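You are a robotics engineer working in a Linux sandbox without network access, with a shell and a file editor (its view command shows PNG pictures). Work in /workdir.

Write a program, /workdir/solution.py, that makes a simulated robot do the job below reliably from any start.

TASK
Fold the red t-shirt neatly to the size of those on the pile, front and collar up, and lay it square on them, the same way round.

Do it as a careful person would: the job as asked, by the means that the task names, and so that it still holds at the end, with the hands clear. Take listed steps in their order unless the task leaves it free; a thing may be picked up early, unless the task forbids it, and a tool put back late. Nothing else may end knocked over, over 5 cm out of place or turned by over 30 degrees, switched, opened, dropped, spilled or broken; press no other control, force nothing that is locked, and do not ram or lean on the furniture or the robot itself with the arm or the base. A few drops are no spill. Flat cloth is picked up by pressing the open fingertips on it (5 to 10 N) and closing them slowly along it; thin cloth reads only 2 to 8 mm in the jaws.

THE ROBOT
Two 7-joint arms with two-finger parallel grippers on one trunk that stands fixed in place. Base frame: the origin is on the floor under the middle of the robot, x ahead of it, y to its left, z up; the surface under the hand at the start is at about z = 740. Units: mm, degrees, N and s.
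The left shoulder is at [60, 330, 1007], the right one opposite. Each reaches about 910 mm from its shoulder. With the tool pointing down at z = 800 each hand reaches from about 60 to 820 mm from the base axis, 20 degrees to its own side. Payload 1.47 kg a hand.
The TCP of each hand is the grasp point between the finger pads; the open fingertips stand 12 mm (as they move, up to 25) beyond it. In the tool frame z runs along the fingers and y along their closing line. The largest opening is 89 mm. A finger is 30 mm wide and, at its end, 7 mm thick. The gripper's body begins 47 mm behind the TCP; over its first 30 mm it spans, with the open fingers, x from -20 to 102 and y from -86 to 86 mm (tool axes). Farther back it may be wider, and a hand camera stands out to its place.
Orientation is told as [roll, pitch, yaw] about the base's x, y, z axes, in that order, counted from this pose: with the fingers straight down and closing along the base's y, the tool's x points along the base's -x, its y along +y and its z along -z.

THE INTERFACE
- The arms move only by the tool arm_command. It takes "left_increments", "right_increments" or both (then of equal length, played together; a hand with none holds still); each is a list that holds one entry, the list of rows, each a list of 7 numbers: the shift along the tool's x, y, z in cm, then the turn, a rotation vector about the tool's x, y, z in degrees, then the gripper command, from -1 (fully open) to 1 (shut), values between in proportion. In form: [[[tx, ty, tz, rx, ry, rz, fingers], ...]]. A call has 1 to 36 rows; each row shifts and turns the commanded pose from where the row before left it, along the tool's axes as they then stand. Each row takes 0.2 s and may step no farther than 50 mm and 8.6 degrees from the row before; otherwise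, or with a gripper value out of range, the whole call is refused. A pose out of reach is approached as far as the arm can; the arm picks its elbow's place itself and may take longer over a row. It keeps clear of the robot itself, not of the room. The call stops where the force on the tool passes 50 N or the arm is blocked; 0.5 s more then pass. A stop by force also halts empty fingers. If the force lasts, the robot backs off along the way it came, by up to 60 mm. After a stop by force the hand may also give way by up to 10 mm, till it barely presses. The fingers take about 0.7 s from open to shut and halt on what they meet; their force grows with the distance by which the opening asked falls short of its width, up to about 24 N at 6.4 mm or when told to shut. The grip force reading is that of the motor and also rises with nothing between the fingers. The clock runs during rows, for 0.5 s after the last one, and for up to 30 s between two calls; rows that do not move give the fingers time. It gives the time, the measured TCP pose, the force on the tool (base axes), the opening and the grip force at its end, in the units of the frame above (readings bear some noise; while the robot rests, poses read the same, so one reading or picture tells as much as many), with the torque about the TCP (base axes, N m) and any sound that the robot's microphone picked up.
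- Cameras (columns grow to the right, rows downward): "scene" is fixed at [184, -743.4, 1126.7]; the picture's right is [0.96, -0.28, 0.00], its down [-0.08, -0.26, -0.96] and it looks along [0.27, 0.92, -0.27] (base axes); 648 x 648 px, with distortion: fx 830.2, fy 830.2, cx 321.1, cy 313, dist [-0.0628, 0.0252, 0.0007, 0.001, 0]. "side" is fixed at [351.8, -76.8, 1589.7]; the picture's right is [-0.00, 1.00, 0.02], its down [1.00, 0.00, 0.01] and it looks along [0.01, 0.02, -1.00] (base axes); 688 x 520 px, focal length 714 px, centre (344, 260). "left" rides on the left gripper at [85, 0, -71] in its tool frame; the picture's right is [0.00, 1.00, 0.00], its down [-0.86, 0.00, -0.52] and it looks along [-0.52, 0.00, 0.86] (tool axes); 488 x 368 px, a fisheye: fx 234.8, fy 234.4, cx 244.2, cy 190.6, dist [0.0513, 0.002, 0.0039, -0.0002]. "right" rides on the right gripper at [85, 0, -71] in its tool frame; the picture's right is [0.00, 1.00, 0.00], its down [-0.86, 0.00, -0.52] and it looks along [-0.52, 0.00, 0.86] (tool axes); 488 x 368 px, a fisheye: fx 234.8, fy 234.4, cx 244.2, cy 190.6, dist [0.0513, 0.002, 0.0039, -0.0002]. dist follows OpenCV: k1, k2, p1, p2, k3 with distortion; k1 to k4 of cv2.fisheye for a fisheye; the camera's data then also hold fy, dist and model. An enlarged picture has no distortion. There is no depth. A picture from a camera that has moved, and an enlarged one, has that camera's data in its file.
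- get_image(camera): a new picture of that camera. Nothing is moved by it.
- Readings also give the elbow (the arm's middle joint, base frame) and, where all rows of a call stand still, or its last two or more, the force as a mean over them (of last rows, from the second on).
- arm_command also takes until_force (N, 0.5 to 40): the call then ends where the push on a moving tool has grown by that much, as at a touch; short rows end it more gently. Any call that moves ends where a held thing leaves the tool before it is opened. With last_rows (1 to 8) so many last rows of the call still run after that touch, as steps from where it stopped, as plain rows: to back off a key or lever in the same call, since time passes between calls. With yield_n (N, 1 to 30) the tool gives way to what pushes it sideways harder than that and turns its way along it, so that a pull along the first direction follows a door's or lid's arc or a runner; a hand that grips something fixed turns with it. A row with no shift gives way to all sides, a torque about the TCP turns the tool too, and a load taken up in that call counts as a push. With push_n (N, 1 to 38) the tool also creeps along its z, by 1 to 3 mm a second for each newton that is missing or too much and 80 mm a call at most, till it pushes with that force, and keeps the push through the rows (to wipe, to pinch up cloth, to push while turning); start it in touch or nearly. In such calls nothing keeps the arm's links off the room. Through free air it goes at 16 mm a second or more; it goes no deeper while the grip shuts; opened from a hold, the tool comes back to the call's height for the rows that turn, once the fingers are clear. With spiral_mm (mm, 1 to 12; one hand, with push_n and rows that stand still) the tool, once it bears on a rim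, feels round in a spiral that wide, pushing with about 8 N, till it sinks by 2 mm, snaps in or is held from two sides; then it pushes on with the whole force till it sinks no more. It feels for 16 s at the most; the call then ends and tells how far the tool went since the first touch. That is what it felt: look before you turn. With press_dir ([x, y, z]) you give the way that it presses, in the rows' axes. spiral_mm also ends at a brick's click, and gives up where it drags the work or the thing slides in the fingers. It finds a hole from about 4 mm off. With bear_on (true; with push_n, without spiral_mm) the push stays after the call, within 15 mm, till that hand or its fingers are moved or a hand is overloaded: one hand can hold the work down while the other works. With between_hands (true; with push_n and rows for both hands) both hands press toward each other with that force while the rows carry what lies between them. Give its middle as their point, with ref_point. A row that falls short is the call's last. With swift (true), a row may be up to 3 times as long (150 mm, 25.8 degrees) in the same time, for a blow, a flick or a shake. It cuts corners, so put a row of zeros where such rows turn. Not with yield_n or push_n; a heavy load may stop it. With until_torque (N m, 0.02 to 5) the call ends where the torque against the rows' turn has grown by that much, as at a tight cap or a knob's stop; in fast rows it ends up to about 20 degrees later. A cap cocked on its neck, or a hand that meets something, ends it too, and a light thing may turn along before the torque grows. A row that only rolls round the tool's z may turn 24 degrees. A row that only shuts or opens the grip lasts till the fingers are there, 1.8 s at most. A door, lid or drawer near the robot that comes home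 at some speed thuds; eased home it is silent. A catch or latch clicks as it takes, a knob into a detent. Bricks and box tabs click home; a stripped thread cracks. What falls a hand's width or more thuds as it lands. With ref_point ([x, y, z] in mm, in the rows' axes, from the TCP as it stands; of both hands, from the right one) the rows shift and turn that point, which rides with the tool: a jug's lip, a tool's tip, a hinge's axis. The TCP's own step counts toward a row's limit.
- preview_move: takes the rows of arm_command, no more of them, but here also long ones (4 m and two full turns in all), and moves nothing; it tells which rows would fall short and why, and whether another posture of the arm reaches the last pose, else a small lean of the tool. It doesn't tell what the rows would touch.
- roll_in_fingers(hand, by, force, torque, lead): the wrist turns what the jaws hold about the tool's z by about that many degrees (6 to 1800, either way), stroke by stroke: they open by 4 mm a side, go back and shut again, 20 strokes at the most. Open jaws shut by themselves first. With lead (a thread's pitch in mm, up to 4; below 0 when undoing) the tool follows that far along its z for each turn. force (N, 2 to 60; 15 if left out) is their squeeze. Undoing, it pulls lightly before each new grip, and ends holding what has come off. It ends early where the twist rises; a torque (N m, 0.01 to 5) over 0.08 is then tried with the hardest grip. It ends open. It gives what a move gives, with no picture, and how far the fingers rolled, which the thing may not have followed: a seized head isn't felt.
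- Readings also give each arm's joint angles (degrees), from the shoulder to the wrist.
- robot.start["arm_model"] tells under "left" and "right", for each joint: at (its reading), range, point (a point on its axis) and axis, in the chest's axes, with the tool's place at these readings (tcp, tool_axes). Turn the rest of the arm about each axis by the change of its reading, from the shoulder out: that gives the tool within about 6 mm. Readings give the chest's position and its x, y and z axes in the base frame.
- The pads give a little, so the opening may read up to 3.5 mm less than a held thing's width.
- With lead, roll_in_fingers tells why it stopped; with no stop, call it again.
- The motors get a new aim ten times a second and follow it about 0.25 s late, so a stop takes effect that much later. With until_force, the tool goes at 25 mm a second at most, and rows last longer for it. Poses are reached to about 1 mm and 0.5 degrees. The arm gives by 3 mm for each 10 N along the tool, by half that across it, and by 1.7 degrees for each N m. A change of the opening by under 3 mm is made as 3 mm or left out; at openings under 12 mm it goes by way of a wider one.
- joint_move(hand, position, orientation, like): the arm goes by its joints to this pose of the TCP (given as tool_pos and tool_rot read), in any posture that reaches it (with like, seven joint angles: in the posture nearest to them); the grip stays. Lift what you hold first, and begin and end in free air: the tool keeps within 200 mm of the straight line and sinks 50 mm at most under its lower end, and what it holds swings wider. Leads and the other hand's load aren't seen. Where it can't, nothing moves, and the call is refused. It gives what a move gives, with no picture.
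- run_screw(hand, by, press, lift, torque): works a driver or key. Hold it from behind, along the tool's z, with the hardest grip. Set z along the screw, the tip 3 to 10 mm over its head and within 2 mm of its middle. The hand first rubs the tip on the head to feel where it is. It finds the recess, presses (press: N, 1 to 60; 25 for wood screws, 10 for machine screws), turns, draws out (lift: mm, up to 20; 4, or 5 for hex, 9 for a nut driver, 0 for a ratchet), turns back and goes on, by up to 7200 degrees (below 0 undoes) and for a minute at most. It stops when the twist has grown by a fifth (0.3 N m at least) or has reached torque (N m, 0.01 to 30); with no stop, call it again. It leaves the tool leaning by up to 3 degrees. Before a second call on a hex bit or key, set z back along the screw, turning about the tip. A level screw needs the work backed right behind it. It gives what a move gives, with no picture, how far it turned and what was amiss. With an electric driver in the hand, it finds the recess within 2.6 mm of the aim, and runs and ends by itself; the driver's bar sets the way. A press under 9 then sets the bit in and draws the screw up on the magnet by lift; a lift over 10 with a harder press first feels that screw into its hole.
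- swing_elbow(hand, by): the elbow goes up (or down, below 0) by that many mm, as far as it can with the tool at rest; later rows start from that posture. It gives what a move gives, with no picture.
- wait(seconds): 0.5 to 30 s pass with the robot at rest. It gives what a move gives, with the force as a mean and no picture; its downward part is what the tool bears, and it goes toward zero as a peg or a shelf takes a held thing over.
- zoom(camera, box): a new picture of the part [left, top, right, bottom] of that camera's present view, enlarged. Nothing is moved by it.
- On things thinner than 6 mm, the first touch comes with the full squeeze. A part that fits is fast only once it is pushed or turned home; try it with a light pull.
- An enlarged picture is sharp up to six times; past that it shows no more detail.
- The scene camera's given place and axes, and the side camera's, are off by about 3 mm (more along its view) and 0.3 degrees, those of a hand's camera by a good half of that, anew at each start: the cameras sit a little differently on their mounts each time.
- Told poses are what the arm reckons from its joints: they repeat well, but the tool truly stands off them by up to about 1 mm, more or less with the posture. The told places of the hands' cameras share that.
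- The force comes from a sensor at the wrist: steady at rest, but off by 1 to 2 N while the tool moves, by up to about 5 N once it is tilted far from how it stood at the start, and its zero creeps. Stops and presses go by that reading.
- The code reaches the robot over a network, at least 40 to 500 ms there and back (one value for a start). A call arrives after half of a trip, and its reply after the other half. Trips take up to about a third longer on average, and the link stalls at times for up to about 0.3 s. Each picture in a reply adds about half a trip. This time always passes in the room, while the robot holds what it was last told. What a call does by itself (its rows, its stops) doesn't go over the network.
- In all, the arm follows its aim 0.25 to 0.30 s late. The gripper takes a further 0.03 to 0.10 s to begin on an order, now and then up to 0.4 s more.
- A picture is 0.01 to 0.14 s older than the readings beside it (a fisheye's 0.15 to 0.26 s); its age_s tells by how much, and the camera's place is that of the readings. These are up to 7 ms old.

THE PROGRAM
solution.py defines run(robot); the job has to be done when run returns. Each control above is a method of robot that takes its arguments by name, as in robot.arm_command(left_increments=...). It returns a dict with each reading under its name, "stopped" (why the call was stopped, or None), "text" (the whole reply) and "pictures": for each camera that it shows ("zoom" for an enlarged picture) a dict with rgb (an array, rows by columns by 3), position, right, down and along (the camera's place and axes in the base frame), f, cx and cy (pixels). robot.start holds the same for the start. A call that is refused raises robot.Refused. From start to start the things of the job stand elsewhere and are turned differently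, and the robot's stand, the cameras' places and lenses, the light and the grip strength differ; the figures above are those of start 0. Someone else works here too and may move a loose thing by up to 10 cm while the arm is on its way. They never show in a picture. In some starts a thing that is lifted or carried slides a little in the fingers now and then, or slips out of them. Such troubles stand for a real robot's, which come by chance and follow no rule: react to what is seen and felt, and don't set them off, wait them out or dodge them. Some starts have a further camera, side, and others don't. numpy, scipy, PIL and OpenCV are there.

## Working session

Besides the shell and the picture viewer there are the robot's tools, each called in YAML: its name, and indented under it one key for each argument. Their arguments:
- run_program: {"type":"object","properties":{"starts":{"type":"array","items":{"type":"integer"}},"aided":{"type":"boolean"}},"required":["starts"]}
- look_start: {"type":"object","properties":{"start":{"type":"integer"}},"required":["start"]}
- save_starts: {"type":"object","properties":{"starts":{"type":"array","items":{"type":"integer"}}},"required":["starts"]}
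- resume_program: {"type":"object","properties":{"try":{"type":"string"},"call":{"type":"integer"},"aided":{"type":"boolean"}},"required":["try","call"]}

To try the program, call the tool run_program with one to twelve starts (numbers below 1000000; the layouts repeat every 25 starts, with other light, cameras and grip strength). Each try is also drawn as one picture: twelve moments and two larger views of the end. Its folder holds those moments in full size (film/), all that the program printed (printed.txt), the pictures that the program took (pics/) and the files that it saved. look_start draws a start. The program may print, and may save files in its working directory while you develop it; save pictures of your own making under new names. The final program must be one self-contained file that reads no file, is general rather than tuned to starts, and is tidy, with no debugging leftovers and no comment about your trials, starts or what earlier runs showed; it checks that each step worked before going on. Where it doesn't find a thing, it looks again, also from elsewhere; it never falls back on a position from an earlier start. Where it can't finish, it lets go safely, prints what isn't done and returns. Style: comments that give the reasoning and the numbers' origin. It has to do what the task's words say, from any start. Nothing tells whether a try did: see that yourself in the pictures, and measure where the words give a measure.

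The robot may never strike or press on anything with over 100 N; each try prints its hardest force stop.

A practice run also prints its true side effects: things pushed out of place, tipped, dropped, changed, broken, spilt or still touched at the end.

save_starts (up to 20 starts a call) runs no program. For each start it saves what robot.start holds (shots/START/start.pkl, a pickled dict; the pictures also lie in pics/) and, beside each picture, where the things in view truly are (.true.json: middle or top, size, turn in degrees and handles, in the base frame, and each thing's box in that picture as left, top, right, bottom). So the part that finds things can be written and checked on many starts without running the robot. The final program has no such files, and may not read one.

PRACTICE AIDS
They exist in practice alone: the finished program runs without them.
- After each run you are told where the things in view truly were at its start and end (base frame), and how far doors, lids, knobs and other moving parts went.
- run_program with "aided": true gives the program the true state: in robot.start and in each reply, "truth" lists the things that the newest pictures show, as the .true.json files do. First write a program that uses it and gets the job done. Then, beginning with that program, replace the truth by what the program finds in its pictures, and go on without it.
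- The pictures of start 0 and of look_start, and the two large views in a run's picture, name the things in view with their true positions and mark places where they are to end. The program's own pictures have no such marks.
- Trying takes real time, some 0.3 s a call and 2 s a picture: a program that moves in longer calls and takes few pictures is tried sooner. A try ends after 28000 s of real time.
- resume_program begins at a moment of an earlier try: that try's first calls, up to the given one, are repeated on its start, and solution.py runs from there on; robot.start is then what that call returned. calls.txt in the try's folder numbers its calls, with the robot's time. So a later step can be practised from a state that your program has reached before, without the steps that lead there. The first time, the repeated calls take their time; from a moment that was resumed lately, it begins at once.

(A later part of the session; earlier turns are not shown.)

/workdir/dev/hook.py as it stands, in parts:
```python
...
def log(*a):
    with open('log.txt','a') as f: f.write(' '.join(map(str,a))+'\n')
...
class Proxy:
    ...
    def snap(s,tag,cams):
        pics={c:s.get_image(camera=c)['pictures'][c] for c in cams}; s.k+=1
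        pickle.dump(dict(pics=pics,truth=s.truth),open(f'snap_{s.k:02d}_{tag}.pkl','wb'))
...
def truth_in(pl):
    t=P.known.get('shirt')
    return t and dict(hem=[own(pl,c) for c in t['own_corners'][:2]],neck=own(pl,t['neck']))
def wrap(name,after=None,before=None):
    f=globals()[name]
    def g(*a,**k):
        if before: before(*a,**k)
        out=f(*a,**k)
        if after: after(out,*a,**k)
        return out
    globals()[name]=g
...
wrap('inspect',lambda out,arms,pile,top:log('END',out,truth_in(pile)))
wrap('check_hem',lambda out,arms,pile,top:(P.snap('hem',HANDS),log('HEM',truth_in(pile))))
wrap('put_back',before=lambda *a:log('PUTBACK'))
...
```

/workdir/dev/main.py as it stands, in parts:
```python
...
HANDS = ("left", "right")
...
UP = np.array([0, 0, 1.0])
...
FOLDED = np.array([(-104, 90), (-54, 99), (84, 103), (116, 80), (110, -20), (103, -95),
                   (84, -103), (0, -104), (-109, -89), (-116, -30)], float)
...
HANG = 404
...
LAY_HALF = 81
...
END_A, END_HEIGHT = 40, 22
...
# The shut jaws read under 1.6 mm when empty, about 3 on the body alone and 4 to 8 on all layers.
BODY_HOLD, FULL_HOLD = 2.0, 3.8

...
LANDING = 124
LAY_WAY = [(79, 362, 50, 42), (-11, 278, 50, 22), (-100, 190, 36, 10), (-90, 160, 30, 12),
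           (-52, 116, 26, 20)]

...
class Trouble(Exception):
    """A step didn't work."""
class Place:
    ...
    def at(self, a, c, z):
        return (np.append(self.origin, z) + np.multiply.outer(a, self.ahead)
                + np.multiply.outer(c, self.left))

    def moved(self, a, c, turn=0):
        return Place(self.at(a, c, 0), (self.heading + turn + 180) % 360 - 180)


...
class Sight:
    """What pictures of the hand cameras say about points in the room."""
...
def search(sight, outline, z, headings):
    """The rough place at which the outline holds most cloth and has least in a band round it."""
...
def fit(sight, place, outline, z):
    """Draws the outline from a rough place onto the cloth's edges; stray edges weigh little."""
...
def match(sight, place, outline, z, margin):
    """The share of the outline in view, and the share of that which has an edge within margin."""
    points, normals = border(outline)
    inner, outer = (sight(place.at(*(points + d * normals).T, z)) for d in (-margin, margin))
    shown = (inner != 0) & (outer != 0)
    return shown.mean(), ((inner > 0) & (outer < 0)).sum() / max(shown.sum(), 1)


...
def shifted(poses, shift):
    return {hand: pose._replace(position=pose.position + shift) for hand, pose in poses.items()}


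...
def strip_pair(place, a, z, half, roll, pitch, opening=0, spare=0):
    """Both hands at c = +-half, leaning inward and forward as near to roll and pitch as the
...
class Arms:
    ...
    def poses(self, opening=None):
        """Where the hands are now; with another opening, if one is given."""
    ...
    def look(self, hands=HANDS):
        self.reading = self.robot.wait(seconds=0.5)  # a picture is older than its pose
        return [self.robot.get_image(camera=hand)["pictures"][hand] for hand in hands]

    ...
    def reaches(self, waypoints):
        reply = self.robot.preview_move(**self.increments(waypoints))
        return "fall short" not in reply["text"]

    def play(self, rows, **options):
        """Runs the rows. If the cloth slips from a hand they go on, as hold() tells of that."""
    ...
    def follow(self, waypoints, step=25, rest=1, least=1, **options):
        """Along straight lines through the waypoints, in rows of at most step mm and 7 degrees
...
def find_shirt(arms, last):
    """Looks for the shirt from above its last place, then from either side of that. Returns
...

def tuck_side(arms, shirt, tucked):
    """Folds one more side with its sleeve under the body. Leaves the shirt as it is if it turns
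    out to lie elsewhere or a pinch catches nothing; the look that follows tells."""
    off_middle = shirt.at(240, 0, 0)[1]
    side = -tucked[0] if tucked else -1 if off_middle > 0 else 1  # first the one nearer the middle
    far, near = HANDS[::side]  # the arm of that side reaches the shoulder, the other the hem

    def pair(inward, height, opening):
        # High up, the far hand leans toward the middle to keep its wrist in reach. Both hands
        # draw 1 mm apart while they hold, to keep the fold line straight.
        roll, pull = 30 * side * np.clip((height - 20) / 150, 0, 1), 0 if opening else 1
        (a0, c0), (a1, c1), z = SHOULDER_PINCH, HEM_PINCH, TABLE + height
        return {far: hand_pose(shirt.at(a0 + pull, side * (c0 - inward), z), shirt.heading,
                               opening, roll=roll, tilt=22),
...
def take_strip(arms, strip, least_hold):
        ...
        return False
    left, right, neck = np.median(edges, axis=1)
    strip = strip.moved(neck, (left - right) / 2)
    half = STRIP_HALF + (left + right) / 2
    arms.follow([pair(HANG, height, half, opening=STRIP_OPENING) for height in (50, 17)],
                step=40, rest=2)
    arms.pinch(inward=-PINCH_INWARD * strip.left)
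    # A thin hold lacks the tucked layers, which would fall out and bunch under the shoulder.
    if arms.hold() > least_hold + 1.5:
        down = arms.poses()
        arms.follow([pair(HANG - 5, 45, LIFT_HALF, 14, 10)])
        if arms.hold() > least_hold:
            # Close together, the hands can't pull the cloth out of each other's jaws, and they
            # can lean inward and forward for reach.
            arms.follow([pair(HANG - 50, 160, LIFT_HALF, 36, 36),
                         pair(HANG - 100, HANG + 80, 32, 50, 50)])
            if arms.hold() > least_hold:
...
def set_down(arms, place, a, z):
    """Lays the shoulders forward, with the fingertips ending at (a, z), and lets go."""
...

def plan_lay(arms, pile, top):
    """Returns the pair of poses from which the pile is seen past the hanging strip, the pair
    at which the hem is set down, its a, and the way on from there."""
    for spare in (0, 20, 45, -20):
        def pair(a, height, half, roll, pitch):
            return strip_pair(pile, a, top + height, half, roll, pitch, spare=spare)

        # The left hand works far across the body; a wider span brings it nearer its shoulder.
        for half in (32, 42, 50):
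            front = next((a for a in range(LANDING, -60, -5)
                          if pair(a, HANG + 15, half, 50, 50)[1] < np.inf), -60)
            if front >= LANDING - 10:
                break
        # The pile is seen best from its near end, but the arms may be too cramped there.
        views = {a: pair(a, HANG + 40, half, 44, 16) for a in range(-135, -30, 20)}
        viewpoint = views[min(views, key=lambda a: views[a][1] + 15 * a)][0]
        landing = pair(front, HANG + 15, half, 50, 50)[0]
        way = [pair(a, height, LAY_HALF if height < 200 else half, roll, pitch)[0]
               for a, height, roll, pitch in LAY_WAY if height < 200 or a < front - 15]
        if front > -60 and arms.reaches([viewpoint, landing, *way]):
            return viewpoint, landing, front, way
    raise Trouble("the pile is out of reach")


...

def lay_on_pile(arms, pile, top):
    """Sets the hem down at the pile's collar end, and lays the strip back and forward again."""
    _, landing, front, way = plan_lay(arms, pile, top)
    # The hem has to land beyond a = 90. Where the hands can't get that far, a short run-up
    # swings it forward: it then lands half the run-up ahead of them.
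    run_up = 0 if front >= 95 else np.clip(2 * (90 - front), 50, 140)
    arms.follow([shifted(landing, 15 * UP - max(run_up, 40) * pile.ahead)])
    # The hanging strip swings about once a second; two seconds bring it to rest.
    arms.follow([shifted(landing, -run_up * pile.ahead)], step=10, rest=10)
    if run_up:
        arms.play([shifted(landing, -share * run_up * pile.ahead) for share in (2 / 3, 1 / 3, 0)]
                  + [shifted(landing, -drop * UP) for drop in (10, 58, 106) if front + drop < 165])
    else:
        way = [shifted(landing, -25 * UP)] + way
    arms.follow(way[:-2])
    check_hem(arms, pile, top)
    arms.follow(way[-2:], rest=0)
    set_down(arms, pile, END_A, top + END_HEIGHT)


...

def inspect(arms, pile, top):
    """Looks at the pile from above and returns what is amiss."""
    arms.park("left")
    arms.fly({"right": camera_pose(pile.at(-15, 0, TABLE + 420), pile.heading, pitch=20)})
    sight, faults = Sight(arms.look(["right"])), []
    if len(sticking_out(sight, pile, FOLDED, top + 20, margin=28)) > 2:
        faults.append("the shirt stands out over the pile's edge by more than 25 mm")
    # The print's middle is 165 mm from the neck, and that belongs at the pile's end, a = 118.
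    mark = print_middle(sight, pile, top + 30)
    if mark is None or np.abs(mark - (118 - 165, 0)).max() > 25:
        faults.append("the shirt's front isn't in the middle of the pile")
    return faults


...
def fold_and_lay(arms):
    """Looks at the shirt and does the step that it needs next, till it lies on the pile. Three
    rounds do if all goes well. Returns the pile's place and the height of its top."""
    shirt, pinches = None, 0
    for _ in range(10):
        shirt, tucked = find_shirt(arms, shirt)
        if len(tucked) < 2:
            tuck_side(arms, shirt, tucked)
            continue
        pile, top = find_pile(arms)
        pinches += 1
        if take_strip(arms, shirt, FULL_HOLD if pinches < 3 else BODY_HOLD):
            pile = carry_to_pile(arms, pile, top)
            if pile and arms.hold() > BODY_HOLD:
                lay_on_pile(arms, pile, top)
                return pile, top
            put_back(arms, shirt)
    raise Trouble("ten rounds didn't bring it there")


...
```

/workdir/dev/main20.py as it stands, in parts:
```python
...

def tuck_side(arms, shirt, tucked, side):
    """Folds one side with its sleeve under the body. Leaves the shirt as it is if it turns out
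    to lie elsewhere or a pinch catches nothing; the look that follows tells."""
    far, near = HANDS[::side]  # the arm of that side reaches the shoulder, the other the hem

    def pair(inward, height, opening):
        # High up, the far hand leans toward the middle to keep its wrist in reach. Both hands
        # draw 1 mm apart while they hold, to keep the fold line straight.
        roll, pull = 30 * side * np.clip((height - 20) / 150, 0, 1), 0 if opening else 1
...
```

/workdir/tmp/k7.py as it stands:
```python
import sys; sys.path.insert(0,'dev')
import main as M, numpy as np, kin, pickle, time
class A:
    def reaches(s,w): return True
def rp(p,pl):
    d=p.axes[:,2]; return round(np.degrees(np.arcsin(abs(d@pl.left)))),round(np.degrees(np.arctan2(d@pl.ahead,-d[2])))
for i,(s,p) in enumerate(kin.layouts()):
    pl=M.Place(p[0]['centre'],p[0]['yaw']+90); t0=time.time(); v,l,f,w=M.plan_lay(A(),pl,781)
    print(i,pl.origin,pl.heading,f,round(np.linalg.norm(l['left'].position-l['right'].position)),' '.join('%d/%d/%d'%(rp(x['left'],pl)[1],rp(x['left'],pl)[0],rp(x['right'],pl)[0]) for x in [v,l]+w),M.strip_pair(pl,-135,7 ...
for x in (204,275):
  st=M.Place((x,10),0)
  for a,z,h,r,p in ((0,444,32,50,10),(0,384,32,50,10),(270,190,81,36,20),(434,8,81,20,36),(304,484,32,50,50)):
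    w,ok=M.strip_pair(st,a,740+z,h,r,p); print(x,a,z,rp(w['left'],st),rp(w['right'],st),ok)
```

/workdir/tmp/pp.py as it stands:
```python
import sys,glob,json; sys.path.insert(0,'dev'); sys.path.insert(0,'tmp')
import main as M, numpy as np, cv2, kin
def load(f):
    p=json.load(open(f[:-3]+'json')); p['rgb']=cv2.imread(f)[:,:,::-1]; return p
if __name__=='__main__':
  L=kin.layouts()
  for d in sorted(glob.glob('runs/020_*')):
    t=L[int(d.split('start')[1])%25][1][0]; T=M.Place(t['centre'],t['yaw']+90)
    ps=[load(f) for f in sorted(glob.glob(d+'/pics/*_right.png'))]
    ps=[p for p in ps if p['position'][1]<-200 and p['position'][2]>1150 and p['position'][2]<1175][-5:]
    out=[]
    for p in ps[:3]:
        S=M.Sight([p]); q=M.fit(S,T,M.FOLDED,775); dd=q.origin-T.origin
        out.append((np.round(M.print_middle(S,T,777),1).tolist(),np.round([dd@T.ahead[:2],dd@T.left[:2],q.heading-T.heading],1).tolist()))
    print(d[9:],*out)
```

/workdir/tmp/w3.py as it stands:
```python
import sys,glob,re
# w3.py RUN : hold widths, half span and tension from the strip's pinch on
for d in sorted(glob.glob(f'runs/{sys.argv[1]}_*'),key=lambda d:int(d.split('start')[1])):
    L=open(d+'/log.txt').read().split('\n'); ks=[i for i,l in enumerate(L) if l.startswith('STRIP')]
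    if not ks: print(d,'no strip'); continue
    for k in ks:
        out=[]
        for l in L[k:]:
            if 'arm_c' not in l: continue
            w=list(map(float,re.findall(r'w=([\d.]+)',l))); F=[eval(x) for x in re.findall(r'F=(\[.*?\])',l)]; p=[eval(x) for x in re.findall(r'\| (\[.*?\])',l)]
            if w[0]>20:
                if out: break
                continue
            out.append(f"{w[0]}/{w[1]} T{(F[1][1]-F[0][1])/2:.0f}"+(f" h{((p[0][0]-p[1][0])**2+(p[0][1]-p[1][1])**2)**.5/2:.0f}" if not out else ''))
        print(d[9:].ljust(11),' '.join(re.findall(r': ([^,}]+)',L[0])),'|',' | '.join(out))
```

View /workdir/tmp/o.png

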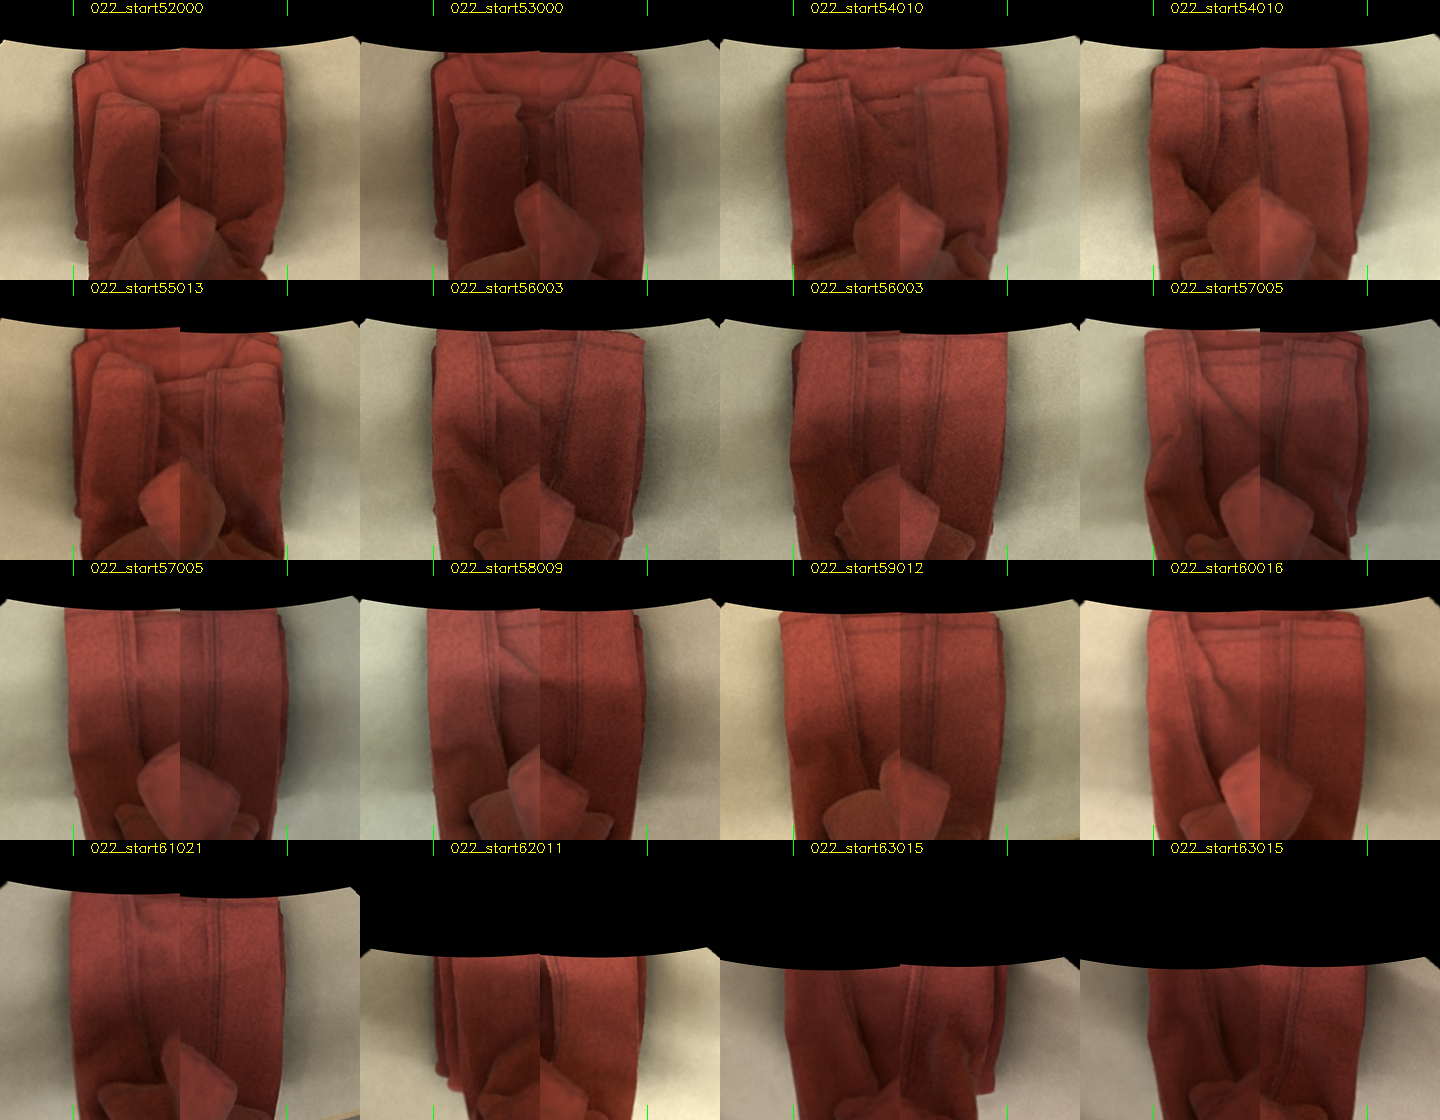

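```bash
cd /workdir && cp dev/main.py dev/main22.py && python - <<'E'
s=open('dev/main.py').read()
i=s.index('def plan_lay'); j=s.index('def inspect')
s=s[:i]+'''def plan_lay(arms, pile, top, aside=0):
    """Returns the pair of poses from which the pile is seen past the hanging strip, the pair
    at which the hem is set down (aside mm to the left), its a, and the way on from there."""
    for spare in (0, 20, 45, -20):
        def pair(a, height, half, roll, pitch):
            place = pile.moved(0, aside * height / HANG)
            return strip_pair(place, a, top + height, half, roll, pitch, spare=spare)

        # The left hand works far across the body; a wider span brings it nearer its shoulder.
        for half in (CARRY_HALF, 42, 50):
            front = next((a for a in range(LANDING, -60, -5)
                          if pair(a, HANG + 15, half, CARRY_ROLL, 50)[1] < np.inf), -60)
            if front >= LANDING - 10:
                break
        # The pile is seen best from its near end, but the arms may be too cramped there.
        views = {a: pair(a, HANG + 40, half, 44, 16) for a in range(-135, -30, 20)}
        viewpoint = views[min(views, key=lambda a: views[a][1] + 15 * a)][0]
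        landing = pair(front, HANG + 15, half, CARRY_ROLL, 50)[0]
        way = [pair(a, height, half, CARRY_ROLL, pitch)[0]
               for a, height, pitch in WAY_BACK if a < front - 15]
        way += [pair(a, height, LAY_HALF, roll, pitch)[0] for a, height, roll, pitch in WAY_ON]
        if front > -60 and arms.reaches([viewpoint, landing, *way]):
            return viewpoint, landing, front, way
    raise Trouble("the pile is out of reach")


def carry_to_pile(arms, pile, top):
    """Brings the hanging strip to the pile's near end and looks at the pile once more. Returns
    its place, which is another one if it has been moved, or None if it isn't there."""
    arms.follow([plan_lay(arms, pile, top)[0]])
    sight, z = Sight(arms.look()), top - 6
    for place in (pile, search(sight, FOLDED, z, pile.heading + np.arange(-40, 41, 4))):
        now = fit(sight, place, FOLDED, z)
        shown, share = match(sight, now, FOLDED, z, margin=12)
        if shown > 0.5 and share > 0.6:
            # This view is slanted, so a small difference says less than the look from above.
            return pile if np.linalg.norm(now.origin - pile.origin) < 10 else now
    return None


def land_hem(arms, pile, top, aside):
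    """Sets the hem down at the pile's collar end and lays the strip back over the pile. Returns
    the rest of the way and how far the cloth reaches out to the left and to the right."""
    _, landing, front, way = plan_lay(arms, pile, top, aside)
    # The hem has to land beyond a = 90. Where the hands can't get that far, a short run-up
    # swings it forward: it then lands half the run-up ahead of them.
    run_up = 0 if front >= 95 else np.clip(2 * (90 - front), 50, 140)
    arms.follow([shifted(landing, 15 * UP - max(run_up, 40) * pile.ahead)])
    # The hanging strip swings about once a second; two seconds bring it to rest.
    arms.follow([shifted(landing, -run_up * pile.ahead)], step=10, rest=10)
    if run_up:
        arms.play([shifted(landing, -share * run_up * pile.ahead) for share in (2 / 3, 1 / 3, 0)]
                  + [shifted(landing, -drop * UP) for drop in (10, 58, 106) if front + drop < 165])
    else:
        way = [shifted(landing, -25 * UP)] + way
    arms.follow(way[:-2])
    # Here each camera looks straight down on the edge of its own side.
    sight = Sight(arms.look())
    a, c = np.meshgrid(np.arange(-30, 91, 10.0), np.arange(90, 160.0), indexing="ij")
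    return way[-2:], [90 + (sight(pile.at(a, side * c, top + 8)) > 0).sum(1).max()
                      for side in (1, -1)]


def lay_on_pile(arms, pile, top, outer):
    """Folds the hanging strip in half onto the pile; outer is the side that was tucked last."""
    # That side's flap opens wider as it hangs, which puts the hem 8 mm off toward it.
    aside = -ASIDE * outer
    for _ in range(3):
        way, (left, right) = land_hem(arms, pile, top, aside)
        # The pile itself reads up to 112 mm. More than that would show beside the top half.
        if max(left, right) <= 115:
            break
        aside -= np.clip(left - right, -10, 10)
    arms.follow(way, rest=0)
    set_down(arms, pile, END_A, top + END_HEIGHT)


'''+s[j:]
s=s.replace('''LAY_WAY = [(79, 362, 50, 42), (-11, 278, 50, 22), (-100, 190, 36, 10), (-90, 160, 30, 12),
           (-52, 116, 26, 20)]''','''WAY_BACK = [(79, 362, 42), (-11, 278, 22)]
WAY_ON = [(-100, 190, 36, 10), (-90, 160, 30, 12), (-52, 116, 26, 20)]
CARRY_HALF, CARRY_ROLL, ASIDE = 32, 50, 8''')
s=s.replace("BODY_HOLD, FULL_HOLD = 2.0, 3.8","BODY_HOLD, FULL_HOLD = 2.0, 4.2").replace("least_hold + 1.5","least_hold + 1")
s=s.replace('''    shirt, pinches = None, 0
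    for _ in range(10):
        shirt, tucked = find_shirt(arms, shirt)
        if len(tucked) < 2:
            tuck_side(arms, shirt, tucked)
            continue
''','''    shirt, side, pinches = None, 0, 0
    for _ in range(10):
        shirt, tucked = find_shirt(arms, shirt)
        if len(tucked) < 2:
            # The side nearer the middle between the arms comes first.
            side = -tucked[0] if tucked else -1 if shirt.at(240, 0, 0)[1] > 0 else 1
            tuck_side(arms, shirt, tucked, side)
            continue
''').replace("lay_on_pile(arms, pile, top)\n                return","lay_on_pile(arms, pile, top, side)\n                return")
s=s.replace('''def tuck_side(arms, shirt, tucked):''','''def tuck_side(arms, shirt, tucked, side):''').replace('''    side = -tucked[0] if tucked else -1 if off_middle > 0 else 1  # first the one nearer the middle
''','')
open('dev/main.py','w').write(s)
h=open('dev/hook.py').read()
h=h.replace("wrap('check_hem',lambda out,arms,pile,top:(P.snap('hem',HANDS),log('HEM',truth_in(pile))))","wrap('land_hem',lambda out,arms,pile,top,aside:(P.snap('hem',HANDS),log('LAND',aside,[int(x) for x in out[1]],truth_in(pile))))")
open('dev/hook.py','w').write(h)
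E
cat > dev/v23.py <<'E'
def variant(rng,robot):
    global carry_to_pile
    c=[round(x) for x in P.known['shirt']['centre'][:2]]
    v=[dict(CARRY_HALF=32,CARRY_ROLL=50),dict(CARRY_HALF=32,CARRY_ROLL=62),dict(CARRY_HALF=24,CARRY_ROLL=56)][rng.integers(3)]
    test={(532,107):'back',(510,91):'back',(470,139):'slip'}.get(tuple(c)); v['test']=test
    if test:
        orig=carry_to_pile; done=[]
        def once(arms,pile,top):
            out=orig(arms,pile,top)
            if done: return out
            done.append(1)
            if test=='back': return None
            p=arms.poses(); q=dict(p,right=p['right']._replace(opening=30)); arms.follow([q],least=2,rest=3); arms.follow([p],least=2,rest=4)
            return out
        carry_to_pile=once
    return v
E
cat dev/main.py dev/hook.py dev/v23.py > solution.py; python -c "import solution"; python tmp/k7.py | head -3
```

```text
0 [ 465. -513.] -7.0 -1 132 18/56/44 64/58/50 10/36/36 12/30/30 20/26/26 288.0
1 [ 344. -378.] 0.0 124 95 16/58/44 50/50/50 42/50/50 22/50/50 10/36/36 10/34/30 20/34/26 196.0
2 [ 404. -424.] 2.0 124 95 8/58/44 50/50/50 42/50/50 22/50/50 10/36/36 10/32/30 18/30/26 324.0
```

run_program:
  starts: [64000,65010,66013,67011,68005,69012,70016,71002,72004,73006,74018,75024]
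  aided: true

```text
start 64000: the program ran to its end; ended at 181 s after 88 calls; force stops 0; side effects: none; picture: runs/023_start64000/film.png
truly, at the start (base frame, mm): red t-shirt middle [487.0, -90.0, 742.0], its own corners (two of the hem, then the upper outer ends) [[227.0, 92.0, 742.0], [227.0, -272.0, 743.0], [614.0, -364.0, 743.0], [614.0, 185.0, 743.0]], the middle of its top edge [711.0, -90.0, 742.0], 100% lying open; folded red t-shirt middle [465.0, -513.0, 771.0], turned -97.0 degrees; folded red t-shirt middle [474.0, -516.0, 750.0], turned -100.0 degrees
truly, at the end (base frame, mm): red t-shirt middle [453.0, -509.0, 795.0], its own corners (two of the hem, then the upper outer ends) [[563.0, -418.0, 794.0], [541.0, -550.0, 789.0], [440.0, -556.0, 790.0], [461.0, -441.0, 789.0]], the middle of its top edge [577.0, -534.0, 783.0], 30% lying open; folded red t-shirt middle [465.0, -513.0, 771.0], turned -97.0 degrees; folded red t-shirt middle [474.0, -516.0, 750.0], turned -100.0 degrees
The shirt lies folded on the pile.

start 65010: the program ran to its end; ended at 182 s after 88 calls; force stops 0; side effects: none; picture: runs/023_start65010/film.png
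truly, at the start (base frame, mm): red t-shirt middle [498.0, 42.0, 742.0], its own corners (two of the hem, then the upper outer ends) [[244.0, 233.0, 742.0], [233.0, -132.0, 743.0], [616.0, -236.0, 743.0], [634.0, 312.0, 743.0]], the middle of its top edge [722.0, 35.0, 742.0], 100% lying open; folded red t-shirt middle [546.0, -434.0, 771.0], turned -105.0 degrees; folded red t-shirt middle [556.0, -436.0, 750.0], turned -107.0 degrees
truly, at the end (base frame, mm): red t-shirt middle [527.0, -430.0, 795.0], its own corners (two of the hem, then the upper outer ends) [[619.0, -395.0, 790.0], [599.0, -482.0, 792.0], [508.0, -484.0, 790.0], [544.0, -372.0, 790.0]], the middle of its top edge [662.0, -454.0, 783.0], 30% lying open; folded red t-shirt middle [546.0, -434.0, 771.0], turned -105.0 degrees; folded red t-shirt middle [556.0, -436.0, 750.0], turned -107.0 degrees
The shirt lies folded on the pile.

start 66013: the program ran to its end; ended at 161 s after 88 calls; force stops 0; side effects: none; picture: runs/023_start66013/film.png
truly, at the start (base frame, mm): red t-shirt middle [482.0, -8.0, 742.0], its own corners (two of the hem, then the upper outer ends) [[217.0, 167.0, 742.0], [228.0, -198.0, 743.0], [618.0, -278.0, 743.0], [600.0, 271.0, 743.0]], the middle of its top edge [706.0, 0.0, 742.0], 100% lying open; folded red t-shirt middle [521.0, -482.0, 771.0], turned -80.0 degrees; folded red t-shirt middle [533.0, -470.0, 750.0], turned -83.0 degrees
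truly, at the end (base frame, mm): red t-shirt middle [509.0, -482.0, 796.0], its own corners (two of the hem, then the upper outer ends) [[597.0, -400.0, 783.0], [604.0, -490.0, 790.0], [497.0, -526.0, 791.0], [491.0, -429.0, 790.0]], the middle of its top edge [633.0, -461.0, 783.0], 29% lying open; folded red t-shirt middle [521.0, -482.0, 771.0], turned -80.0 degrees; folded red t-shirt middle [533.0, -470.0, 750.0], turned -83.0 degrees
The shirt lies folded on the pile.

start 67011: the program ran to its end; ended at 204 s after 96 calls; force stops 0; side effects: none; picture: runs/023_start67011/film.png
truly, at the start (base frame, mm): red t-shirt middle [484.0, -63.0, 742.0], its own corners (two of the hem, then the upper outer ends) [[222.0, 117.0, 742.0], [226.0, -248.0, 743.0], [614.0, -336.0, 743.0], [608.0, 213.0, 743.0]], the middle of its top edge [708.0, -60.0, 742.0], 100% lying open; folded red t-shirt middle [432.0, -511.0, 771.0], turned -76.0 degrees; folded red t-shirt middle [442.0, -498.0, 750.0], turned -79.0 degrees
truly, at the end (base frame, mm): red t-shirt middle [424.0, -518.0, 795.0], its own corners (two of the hem, then the upper outer ends) [[519.0, -437.0, 789.0], [535.0, -530.0, 788.0], [411.0, -566.0, 790.0], [380.0, -485.0, 787.0]], the middle of its top edge [545.0, -491.0, 783.0], 28% lying open; folded red t-shirt middle [432.0, -511.0, 771.0], turned -76.0 degrees; folded red t-shirt middle [442.0, -498.0, 750.0], turned -79.0 degrees
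The shirt lies folded on the pile.

start 68005: the program ran to its end; ended at 289 s after 149 calls; force stops 0; side effects: none; picture: runs/023_start68005/film.png
truly, at the start (base frame, mm): red t-shirt middle [532.0, 107.0, 742.0], its own corners (two of the hem, then the upper outer ends) [[257.0, 265.0, 742.0], [290.0, -98.0, 743.0], [683.0, -155.0, 743.0], [633.0, 392.0, 743.0]], the middle of its top edge [755.0, 127.0, 742.0], 100% lying open; folded red t-shirt middle [415.0, -364.0, 771.0], turned -94.0 degrees; folded red t-shirt middle [424.0, -364.0, 750.0], turned -97.0 degrees
truly, at the end (base frame, mm): red t-shirt middle [406.0, -358.0, 797.0], its own corners (two of the hem, then the upper outer ends) [[509.0, -322.0, 789.0], [505.0, -458.0, 801.0], [393.0, -430.0, 791.0], [396.0, -313.0, 791.0]], the middle of its top edge [525.0, -368.0, 783.0], 28% lying open; folded red t-shirt middle [415.0, -364.0, 771.0], turned -94.0 degrees; folded red t-shirt middle [424.0, -364.0, 750.0], turned -97.0 degrees
The shirt lies folded on the pile.

start 69012: the program ran to its end; ended at 265 s after 140 calls; force stops 0; side effects: none; picture: runs/023_start69012/film.png
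truly, at the start (base frame, mm): red t-shirt middle [510.0, 91.0, 742.0], its own corners (two of the hem, then the upper outer ends) [[252.0, 276.0, 742.0], [249.0, -89.0, 743.0], [634.0, -185.0, 743.0], [640.0, 364.0, 743.0]], the middle of its top edge [734.0, 89.0, 742.0], 100% lying open; folded red t-shirt middle [426.0, -341.0, 771.0], turned -104.0 degrees; folded red t-shirt middle [436.0, -342.0, 750.0], turned -107.0 degrees
truly, at the end (base frame, mm): red t-shirt middle [416.0, -344.0, 796.0], its own corners (two of the hem, then the upper outer ends) [[519.0, -343.0, 796.0], [499.0, -415.0, 792.0], [397.0, -394.0, 790.0], [423.0, -285.0, 790.0]], the middle of its top edge [543.0, -368.0, 782.0], 28% lying open; folded red t-shirt middle [426.0, -341.0, 771.0], turned -104.0 degrees; folded red t-shirt middle [436.0, -342.0, 750.0], turned -107.0 degrees
The shirt lies folded on the pile.

start 70016: the program ran to its end; ended at 196 s after 110 calls; force stops 1, the hardest at 50 N; side effects: none; picture: runs/023_start70016/film.png
truly, at the start (base frame, mm): red t-shirt middle [470.0, 139.0, 742.0], its own corners (two of the hem, then the upper outer ends) [[218.0, 331.0, 742.0], [204.0, -34.0, 743.0], [586.0, -140.0, 743.0], [607.0, 408.0, 743.0]], the middle of its top edge [694.0, 130.0, 742.0], 100% lying open; folded red t-shirt middle [423.0, -307.0, 771.0], turned -81.0 degrees; folded red t-shirt middle [435.0, -295.0, 750.0], turned -84.0 degrees
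truly, at the end (base frame, mm): red t-shirt middle [470.0, 50.0, 756.0], its own corners (two of the hem, then the upper outer ends) [[302.0, 73.0, 741.0], [220.0, -1.0, 742.0], [428.0, -9.0, 741.0], [565.0, 67.0, 745.0]], the middle of its top edge [646.0, 95.0, 742.0], 29% lying open; folded red t-shirt middle [423.0, -307.0, 771.0], turned -81.0 degrees; folded red t-shirt middle [435.0, -295.0, 750.0], turned -84.0 degrees
Not done: the shirt doesn't lie folded on the pile (a move was stopped: stopped in row 4 (right hand): the force on the tool passed its limit at 50 N (the readings are from after the stop); the commanded pose is now the measured one).

start 71002: the program ran to its end; ended at 201 s after 98 calls; force stops 0; side effects: none; picture: runs/023_start71002/film.png
truly, at the start (base frame, mm): red t-shirt middle [464.0, 27.0, 742.0], its own corners (two of the hem, then the upper outer ends) [[211.0, 218.0, 742.0], [198.0, -147.0, 743.0], [582.0, -252.0, 743.0], [600.0, 297.0, 743.0]], the middle of its top edge [688.0, 19.0, 742.0], 100% lying open; folded red t-shirt middle [404.0, -424.0, 771.0], turned -89.0 degrees; folded red t-shirt middle [413.0, -420.0, 750.0], turned -91.0 degrees
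truly, at the end (base frame, mm): red t-shirt middle [396.0, -425.0, 796.0], its own corners (two of the hem, then the upper outer ends) [[502.0, -372.0, 789.0], [502.0, -472.0, 790.0], [390.0, -490.0, 790.0], [381.0, -370.0, 790.0]], the middle of its top edge [524.0, -413.0, 781.0], 29% lying open; folded red t-shirt middle [404.0, -424.0, 771.0], turned -89.0 degrees; folded red t-shirt middle [413.0, -420.0, 750.0], turned -91.0 degrees
The shirt lies folded on the pile.

start 72004: the program ran to its end; ended at 171 s after 87 calls; force stops 0; side effects: none; picture: runs/023_start72004/film.png
truly, at the start (base frame, mm): red t-shirt middle [490.0, 82.0, 742.0], its own corners (two of the hem, then the upper outer ends) [[229.0, 263.0, 742.0], [232.0, -102.0, 743.0], [619.0, -191.0, 743.0], [615.0, 358.0, 743.0]], the middle of its top edge [714.0, 84.0, 742.0], 100% lying open; folded red t-shirt middle [440.0, -375.0, 771.0], turned -78.0 degrees; folded red t-shirt middle [451.0, -362.0, 750.0], turned -80.0 degrees
truly, at the end (base frame, mm): red t-shirt middle [431.0, -378.0, 796.0], its own corners (two of the hem, then the upper outer ends) [[536.0, -321.0, 786.0], [543.0, -403.0, 789.0], [425.0, -437.0, 790.0], [388.0, -334.0, 791.0]], the middle of its top edge [547.0, -342.0, 783.0], 27% lying open; folded red t-shirt middle [440.0, -375.0, 771.0], turned -78.0 degrees; folded red t-shirt middle [451.0, -362.0, 750.0], turned -80.0 degrees
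The shirt lies folded on the pile.

start 73006: the program ran to its end; ended at 172 s after 87 calls; force stops 0; side effects: none; picture: runs/023_start73006/film.png
truly, at the start (base frame, mm): red t-shirt middle [465.0, 47.0, 742.0], its own corners (two of the hem, then the upper outer ends) [[203.0, 226.0, 742.0], [208.0, -139.0, 743.0], [596.0, -225.0, 743.0], [588.0, 323.0, 742.0]], the middle of its top edge [689.0, 50.0, 742.0], 100% lying open; folded red t-shirt middle [455.0, -434.0, 771.0], turned -90.0 degrees; folded red t-shirt middle [463.0, -430.0, 750.0], turned -92.0 degrees
truly, at the end (base frame, mm): red t-shirt middle [446.0, -432.0, 795.0], its own corners (two of the hem, then the upper outer ends) [[557.0, -386.0, 789.0], [552.0, -480.0, 789.0], [407.0, -491.0, 790.0], [423.0, -389.0, 794.0]], the middle of its top edge [570.0, -426.0, 783.0], 29% lying open; folded red t-shirt middle [455.0, -434.0, 771.0], turned -90.0 degrees; folded red t-shirt middle [463.0, -430.0, 750.0], turned -92.0 degrees
The shirt lies folded on the pile.

start 74018: the program ran to its end; ended at 166 s after 96 calls; force stops 0; side effects: none; picture: runs/023_start74018/film.png
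truly, at the start (base frame, mm): red t-shirt middle [499.0, 40.0, 742.0], its own corners (two of the hem, then the upper outer ends) [[246.0, 232.0, 742.0], [233.0, -132.0, 743.0], [615.0, -239.0, 743.0], [636.0, 309.0, 743.0]], the middle of its top edge [723.0, 31.0, 742.0], 100% lying open; folded red t-shirt middle [414.0, -414.0, 771.0], turned -108.0 degrees; folded red t-shirt middle [424.0, -413.0, 750.0], turned -111.0 degrees
truly, at the end (base frame, mm): red t-shirt middle [406.0, -410.0, 795.0], its own corners (two of the hem, then the upper outer ends) [[536.0, -381.0, 790.0], [499.0, -486.0, 788.0], [364.0, -456.0, 790.0], [401.0, -345.0, 790.0]], the middle of its top edge [523.0, -445.0, 783.0], 29% lying open; folded red t-shirt middle [414.0, -414.0, 771.0], turned -108.0 degrees; folded red t-shirt middle [424.0, -413.0, 750.0], turned -111.0 degrees
The shirt lies folded on the pile.

start 75024: the program ran to its end; ended at 154 s after 87 calls; force stops 0; side effects: none; picture: runs/023_start75024/film.png
truly, at the start (base frame, mm): red t-shirt middle [496.0, 65.0, 742.0], its own corners (two of the hem, then the upper outer ends) [[221.0, 223.0, 742.0], [254.0, -140.0, 743.0], [647.0, -197.0, 743.0], [598.0, 350.0, 743.0]], the middle of its top edge [719.0, 85.0, 742.0], 100% lying open; folded red t-shirt middle [508.0, -425.0, 771.0], turned -86.0 degrees; folded red t-shirt middle [519.0, -418.0, 750.0], turned -89.0 degrees
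truly, at the end (base frame, mm): red t-shirt middle [493.0, -427.0, 796.0], its own corners (two of the hem, then the upper outer ends) [[594.0, -383.0, 789.0], [589.0, -464.0, 791.0], [482.0, -492.0, 790.0], [478.0, -383.0, 790.0]], the middle of its top edge [622.0, -409.0, 783.0], 28% lying open; folded red t-shirt middle [508.0, -425.0, 771.0], turned -86.0 degrees; folded red t-shirt middle [519.0, -418.0, 750.0], turned -89.0 degrees
The shirt lies folded on the pile.
```

```bash
cd /workdir; for d in runs/023_*; do echo $d $(head -1 $d/log.txt | cut -c9-80); grep -E "^(LAND|TAKEN False|PUTBACK|LETGO|END)" $d/log.txt | sed "s/, 'neck.*}//; s/{'hem'://; s/\.[0-9]\([],]\)/\1/g"; done; python tmp/fin.py 023; python tmp/w3.py 023 | cut -c1-150
```

```text
runs/023_start64000 {'CARRY_HALF': 32, 'CARRY_ROLL': 62, 'test': None}
LAND 8 [113, 109]  [[78, 67], [82, -26]]
END []  [[88, 104], [81, -29]]
runs/023_start65010 {'CARRY_HALF': 32, 'CARRY_ROLL': 62, 'test': None}
LAND -8 [109, 109]  [[63, 55], [68, -30]]
END []  [[63, 55], [64, -34]]
runs/023_start66013 {'CARRY_HALF': 32, 'CARRY_ROLL': 62, 'test': None}
LAND 8 [113, 110]  [[88, 64], [83, -22]]
END []  [[92, 66], [82, -23]]
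runs/023_start67011 {'CARRY_HALF': 24, 'CARRY_ROLL': 56, 'test': None}
LAND 8 [121, 108]  [[100, 90], [90, -31]]
LAND -2 [108, 115]  [[105, 47], [95, -46]]
END []  [[104, 48], [96, -45]]
runs/023_start68005 {'CARRY_HALF': 24, 'CARRY_ROLL': 56, 'test': 'back'}
PUTBACK
LAND -8 [109, 131]  [[90, 36], [83, -128]]
LAND 2 [109, 107]  [[94, 41], [96, -60]]
END []  [[92, 46], [96, -89]]
runs/023_start69012 {'CARRY_HALF': 32, 'CARRY_ROLL': 50, 'test': 'back'}
PUTBACK
LAND -8 [108, 112]  [[92, 19], [93, -53]]
END []  [[92, 18], [89, -56]]
runs/023_start70016 {'CARRY_HALF': 32, 'CARRY_ROLL': 50, 'test': 'slip'}
PUTBACK
LETGO
runs/023_start71002 {'CARRY_HALF': 32, 'CARRY_ROLL': 50, 'test': None}
LAND -8 [107, 110]  [[99, 45], [95, -54]]
END []  [[99, 46], [96, -53]]
runs/023_start72004 {'CARRY_HALF': 32, 'CARRY_ROLL': 62, 'test': None}
LAND -8 [106, 113]  [[108, 30], [96, -50]]
END []  [[107, 29], [96, -51]]
runs/023_start73006 {'CARRY_HALF': 32, 'CARRY_ROLL': 62, 'test': None}
LAND -8 [111, 109]  [[101, 45], [95, -46]]
END []  [[102, 47], [96, -46]]
runs/023_start74018 {'CARRY_HALF': 32, 'CARRY_ROLL': 50, 'test': None}
LAND -8 [111, 116]  [[108, 61], [97, -62]]
LAND -3 [111, 109]  [[112, 60], [102, -42]]
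END []  [[105, 69], [103, -41]]
runs/023_start75024 {'CARRY_HALF': 32, 'CARRY_ROLL': 50, 'test': None}
LAND -8 [115, 109]  [[83, 38], [81, -47]]
END []  [[89, 41], [78, -38]]
start64000  32 62 None | 6.8/7.6 T6 h77 | 6.8/7.6 T3 | 6.0/6.8 T-0 | 6.0/6.8 T-0 | 6.0/6.8 T-0 | 6.0/6.8 T-0 | 6.0/6.8 T-0 | 6.0/6.8 T4 | 6.0/6.5 T5 |
start65010  32 62 None | 8.7/8.4 T6 h77 | 8.1/8.1 T2 | 7.5/7.5 T0 | 7.5/7.2 T0 | 7.5/7.2 T0 | 7.5/7.2 T0 | 7.5/7.2 T0 | 7.5/6.7 T3 | 7.5/6.7 T4 | 8.1/
start66013  32 62 None | 8.0/8.0 T6 h77 | 7.2/7.6 T3 | 6.8/6.8 T-0 | 6.8/6.8 T0 | 6.4/6.8 T0 | 6.4/6.8 T-0 | 6.4/6.8 T0 | 6.4/6.4 T3 | 6.4/6.4 T3 | 6.
start67011  24 56 None | 6.7/6.7 T6 h77 | 6.7/6.4 T4 | 6.4/6.1 T-0 | 6.4/6.1 T-1 | 6.4/6.1 T-0 | 6.4/6.1 T-0 | 6.4/5.5 T4 | 6.1/5.5 T-0 | 6.1/5.5 T-0 
start68005  24 56 'back' | 7.7/7.7 T5 h80 | 7.2/7.2 T2 | 6.7/6.7 T-0 | 6.4/6.4 T-0 | 6.4/6.4 T-0 | 6.4/6.4 T2 | 6.4/6.4 T2
start68005  24 56 'back' | 7.2/7.2 T3 h74 | 6.7/7.2 T2 | 6.1/6.7 T-1 | 6.1/6.4 T-0 | 6.1/6.4 T-0 | 6.1/6.4 T-1 | 6.1/6.4 T4 | 4.8/6.1 T-1 | 4.8/6.1 T-
start69012  32 50 'back' | 7.2/6.9 T5 h81 | 6.3/6.3 T2 | 6.3/6.3 T-0 | 6.3/6.3 T0 | 6.3/6.0 T0 | 6.3/6.3 T2 | 6.3/6.3 T2
start69012  32 50 'back' | 7.5/7.5 T6 h73 | 7.2/6.9 T6 | 6.9/6.9 T0 | 6.9/6.3 T0 | 6.9/6.9 T0 | 6.9/6.9 T0 | 6.9/6.9 T5 | 6.9/6.9 T8 | 7.2/7.2 T8
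start70016  32 50 'slip' | 6.9/6.9 T6 h80 | 6.3/6.3 T3 | 6.3/5.9 T-1 | 6.3/5.9 T-1 | 6.3/30.4 T-1 | 6.3/0.0 T-0 | 6.3/0.0 T-0 | 6.3/0.0 T-0 | 5.9/0.0 
start70016  32 50 'slip' | 
start71002  32 50 None | 6.8/7.2 T5 h80 | 6.5/6.8 T3 | 6.5/6.5 T-0 | 6.5/6.5 T-0 | 6.5/6.5 T-0 | 6.5/6.5 T-0 | 6.5/6.5 T3 | 6.1/6.5 T4 | 6.1/6.5 T4
start72004  32 62 None | 7.2/6.8 T6 h77 | 7.2/6.5 T3 | 6.5/6.1 T0 | 6.1/6.1 T-0 | 6.1/5.3 T0 | 6.1/5.3 T-0 | 5.3/5.3 T5 | 4.9/5.3 T6 | 4.9/5.3 T7
start73006  32 62 None | 6.7/6.4 T4 h83 | 6.4/6.1 T1 | 6.4/4.8 T1 | 6.4/4.8 T0 | 6.1/4.8 T1 | 6.1/4.8 T1 | 6.1/4.8 T1 | 5.1/4.8 T1 | 5.1/4.8 T2
start74018  32 50 None | 7.2/6.3 T6 h81 | 6.9/4.8 T3 | 6.3/4.8 T0 | 6.3/4.8 T0 | 6.3/4.8 T0 | 6.3/4.8 T0 | 6.3/4.8 T3 | 6.0/4.8 T0 | 6.0/4.8 T0 | 6.0/
start75024  32 50 None | 6.7/6.4 T6 h81 | 6.4/4.8 T2 | 6.1/4.8 T0 | 6.1/4.8 T0 | 5.1/4.8 T0 | 5.1/4.8 T0 | 5.1/4.8 T2 | 5.1/4.5 T2 | 5.1/4.5 T3
```

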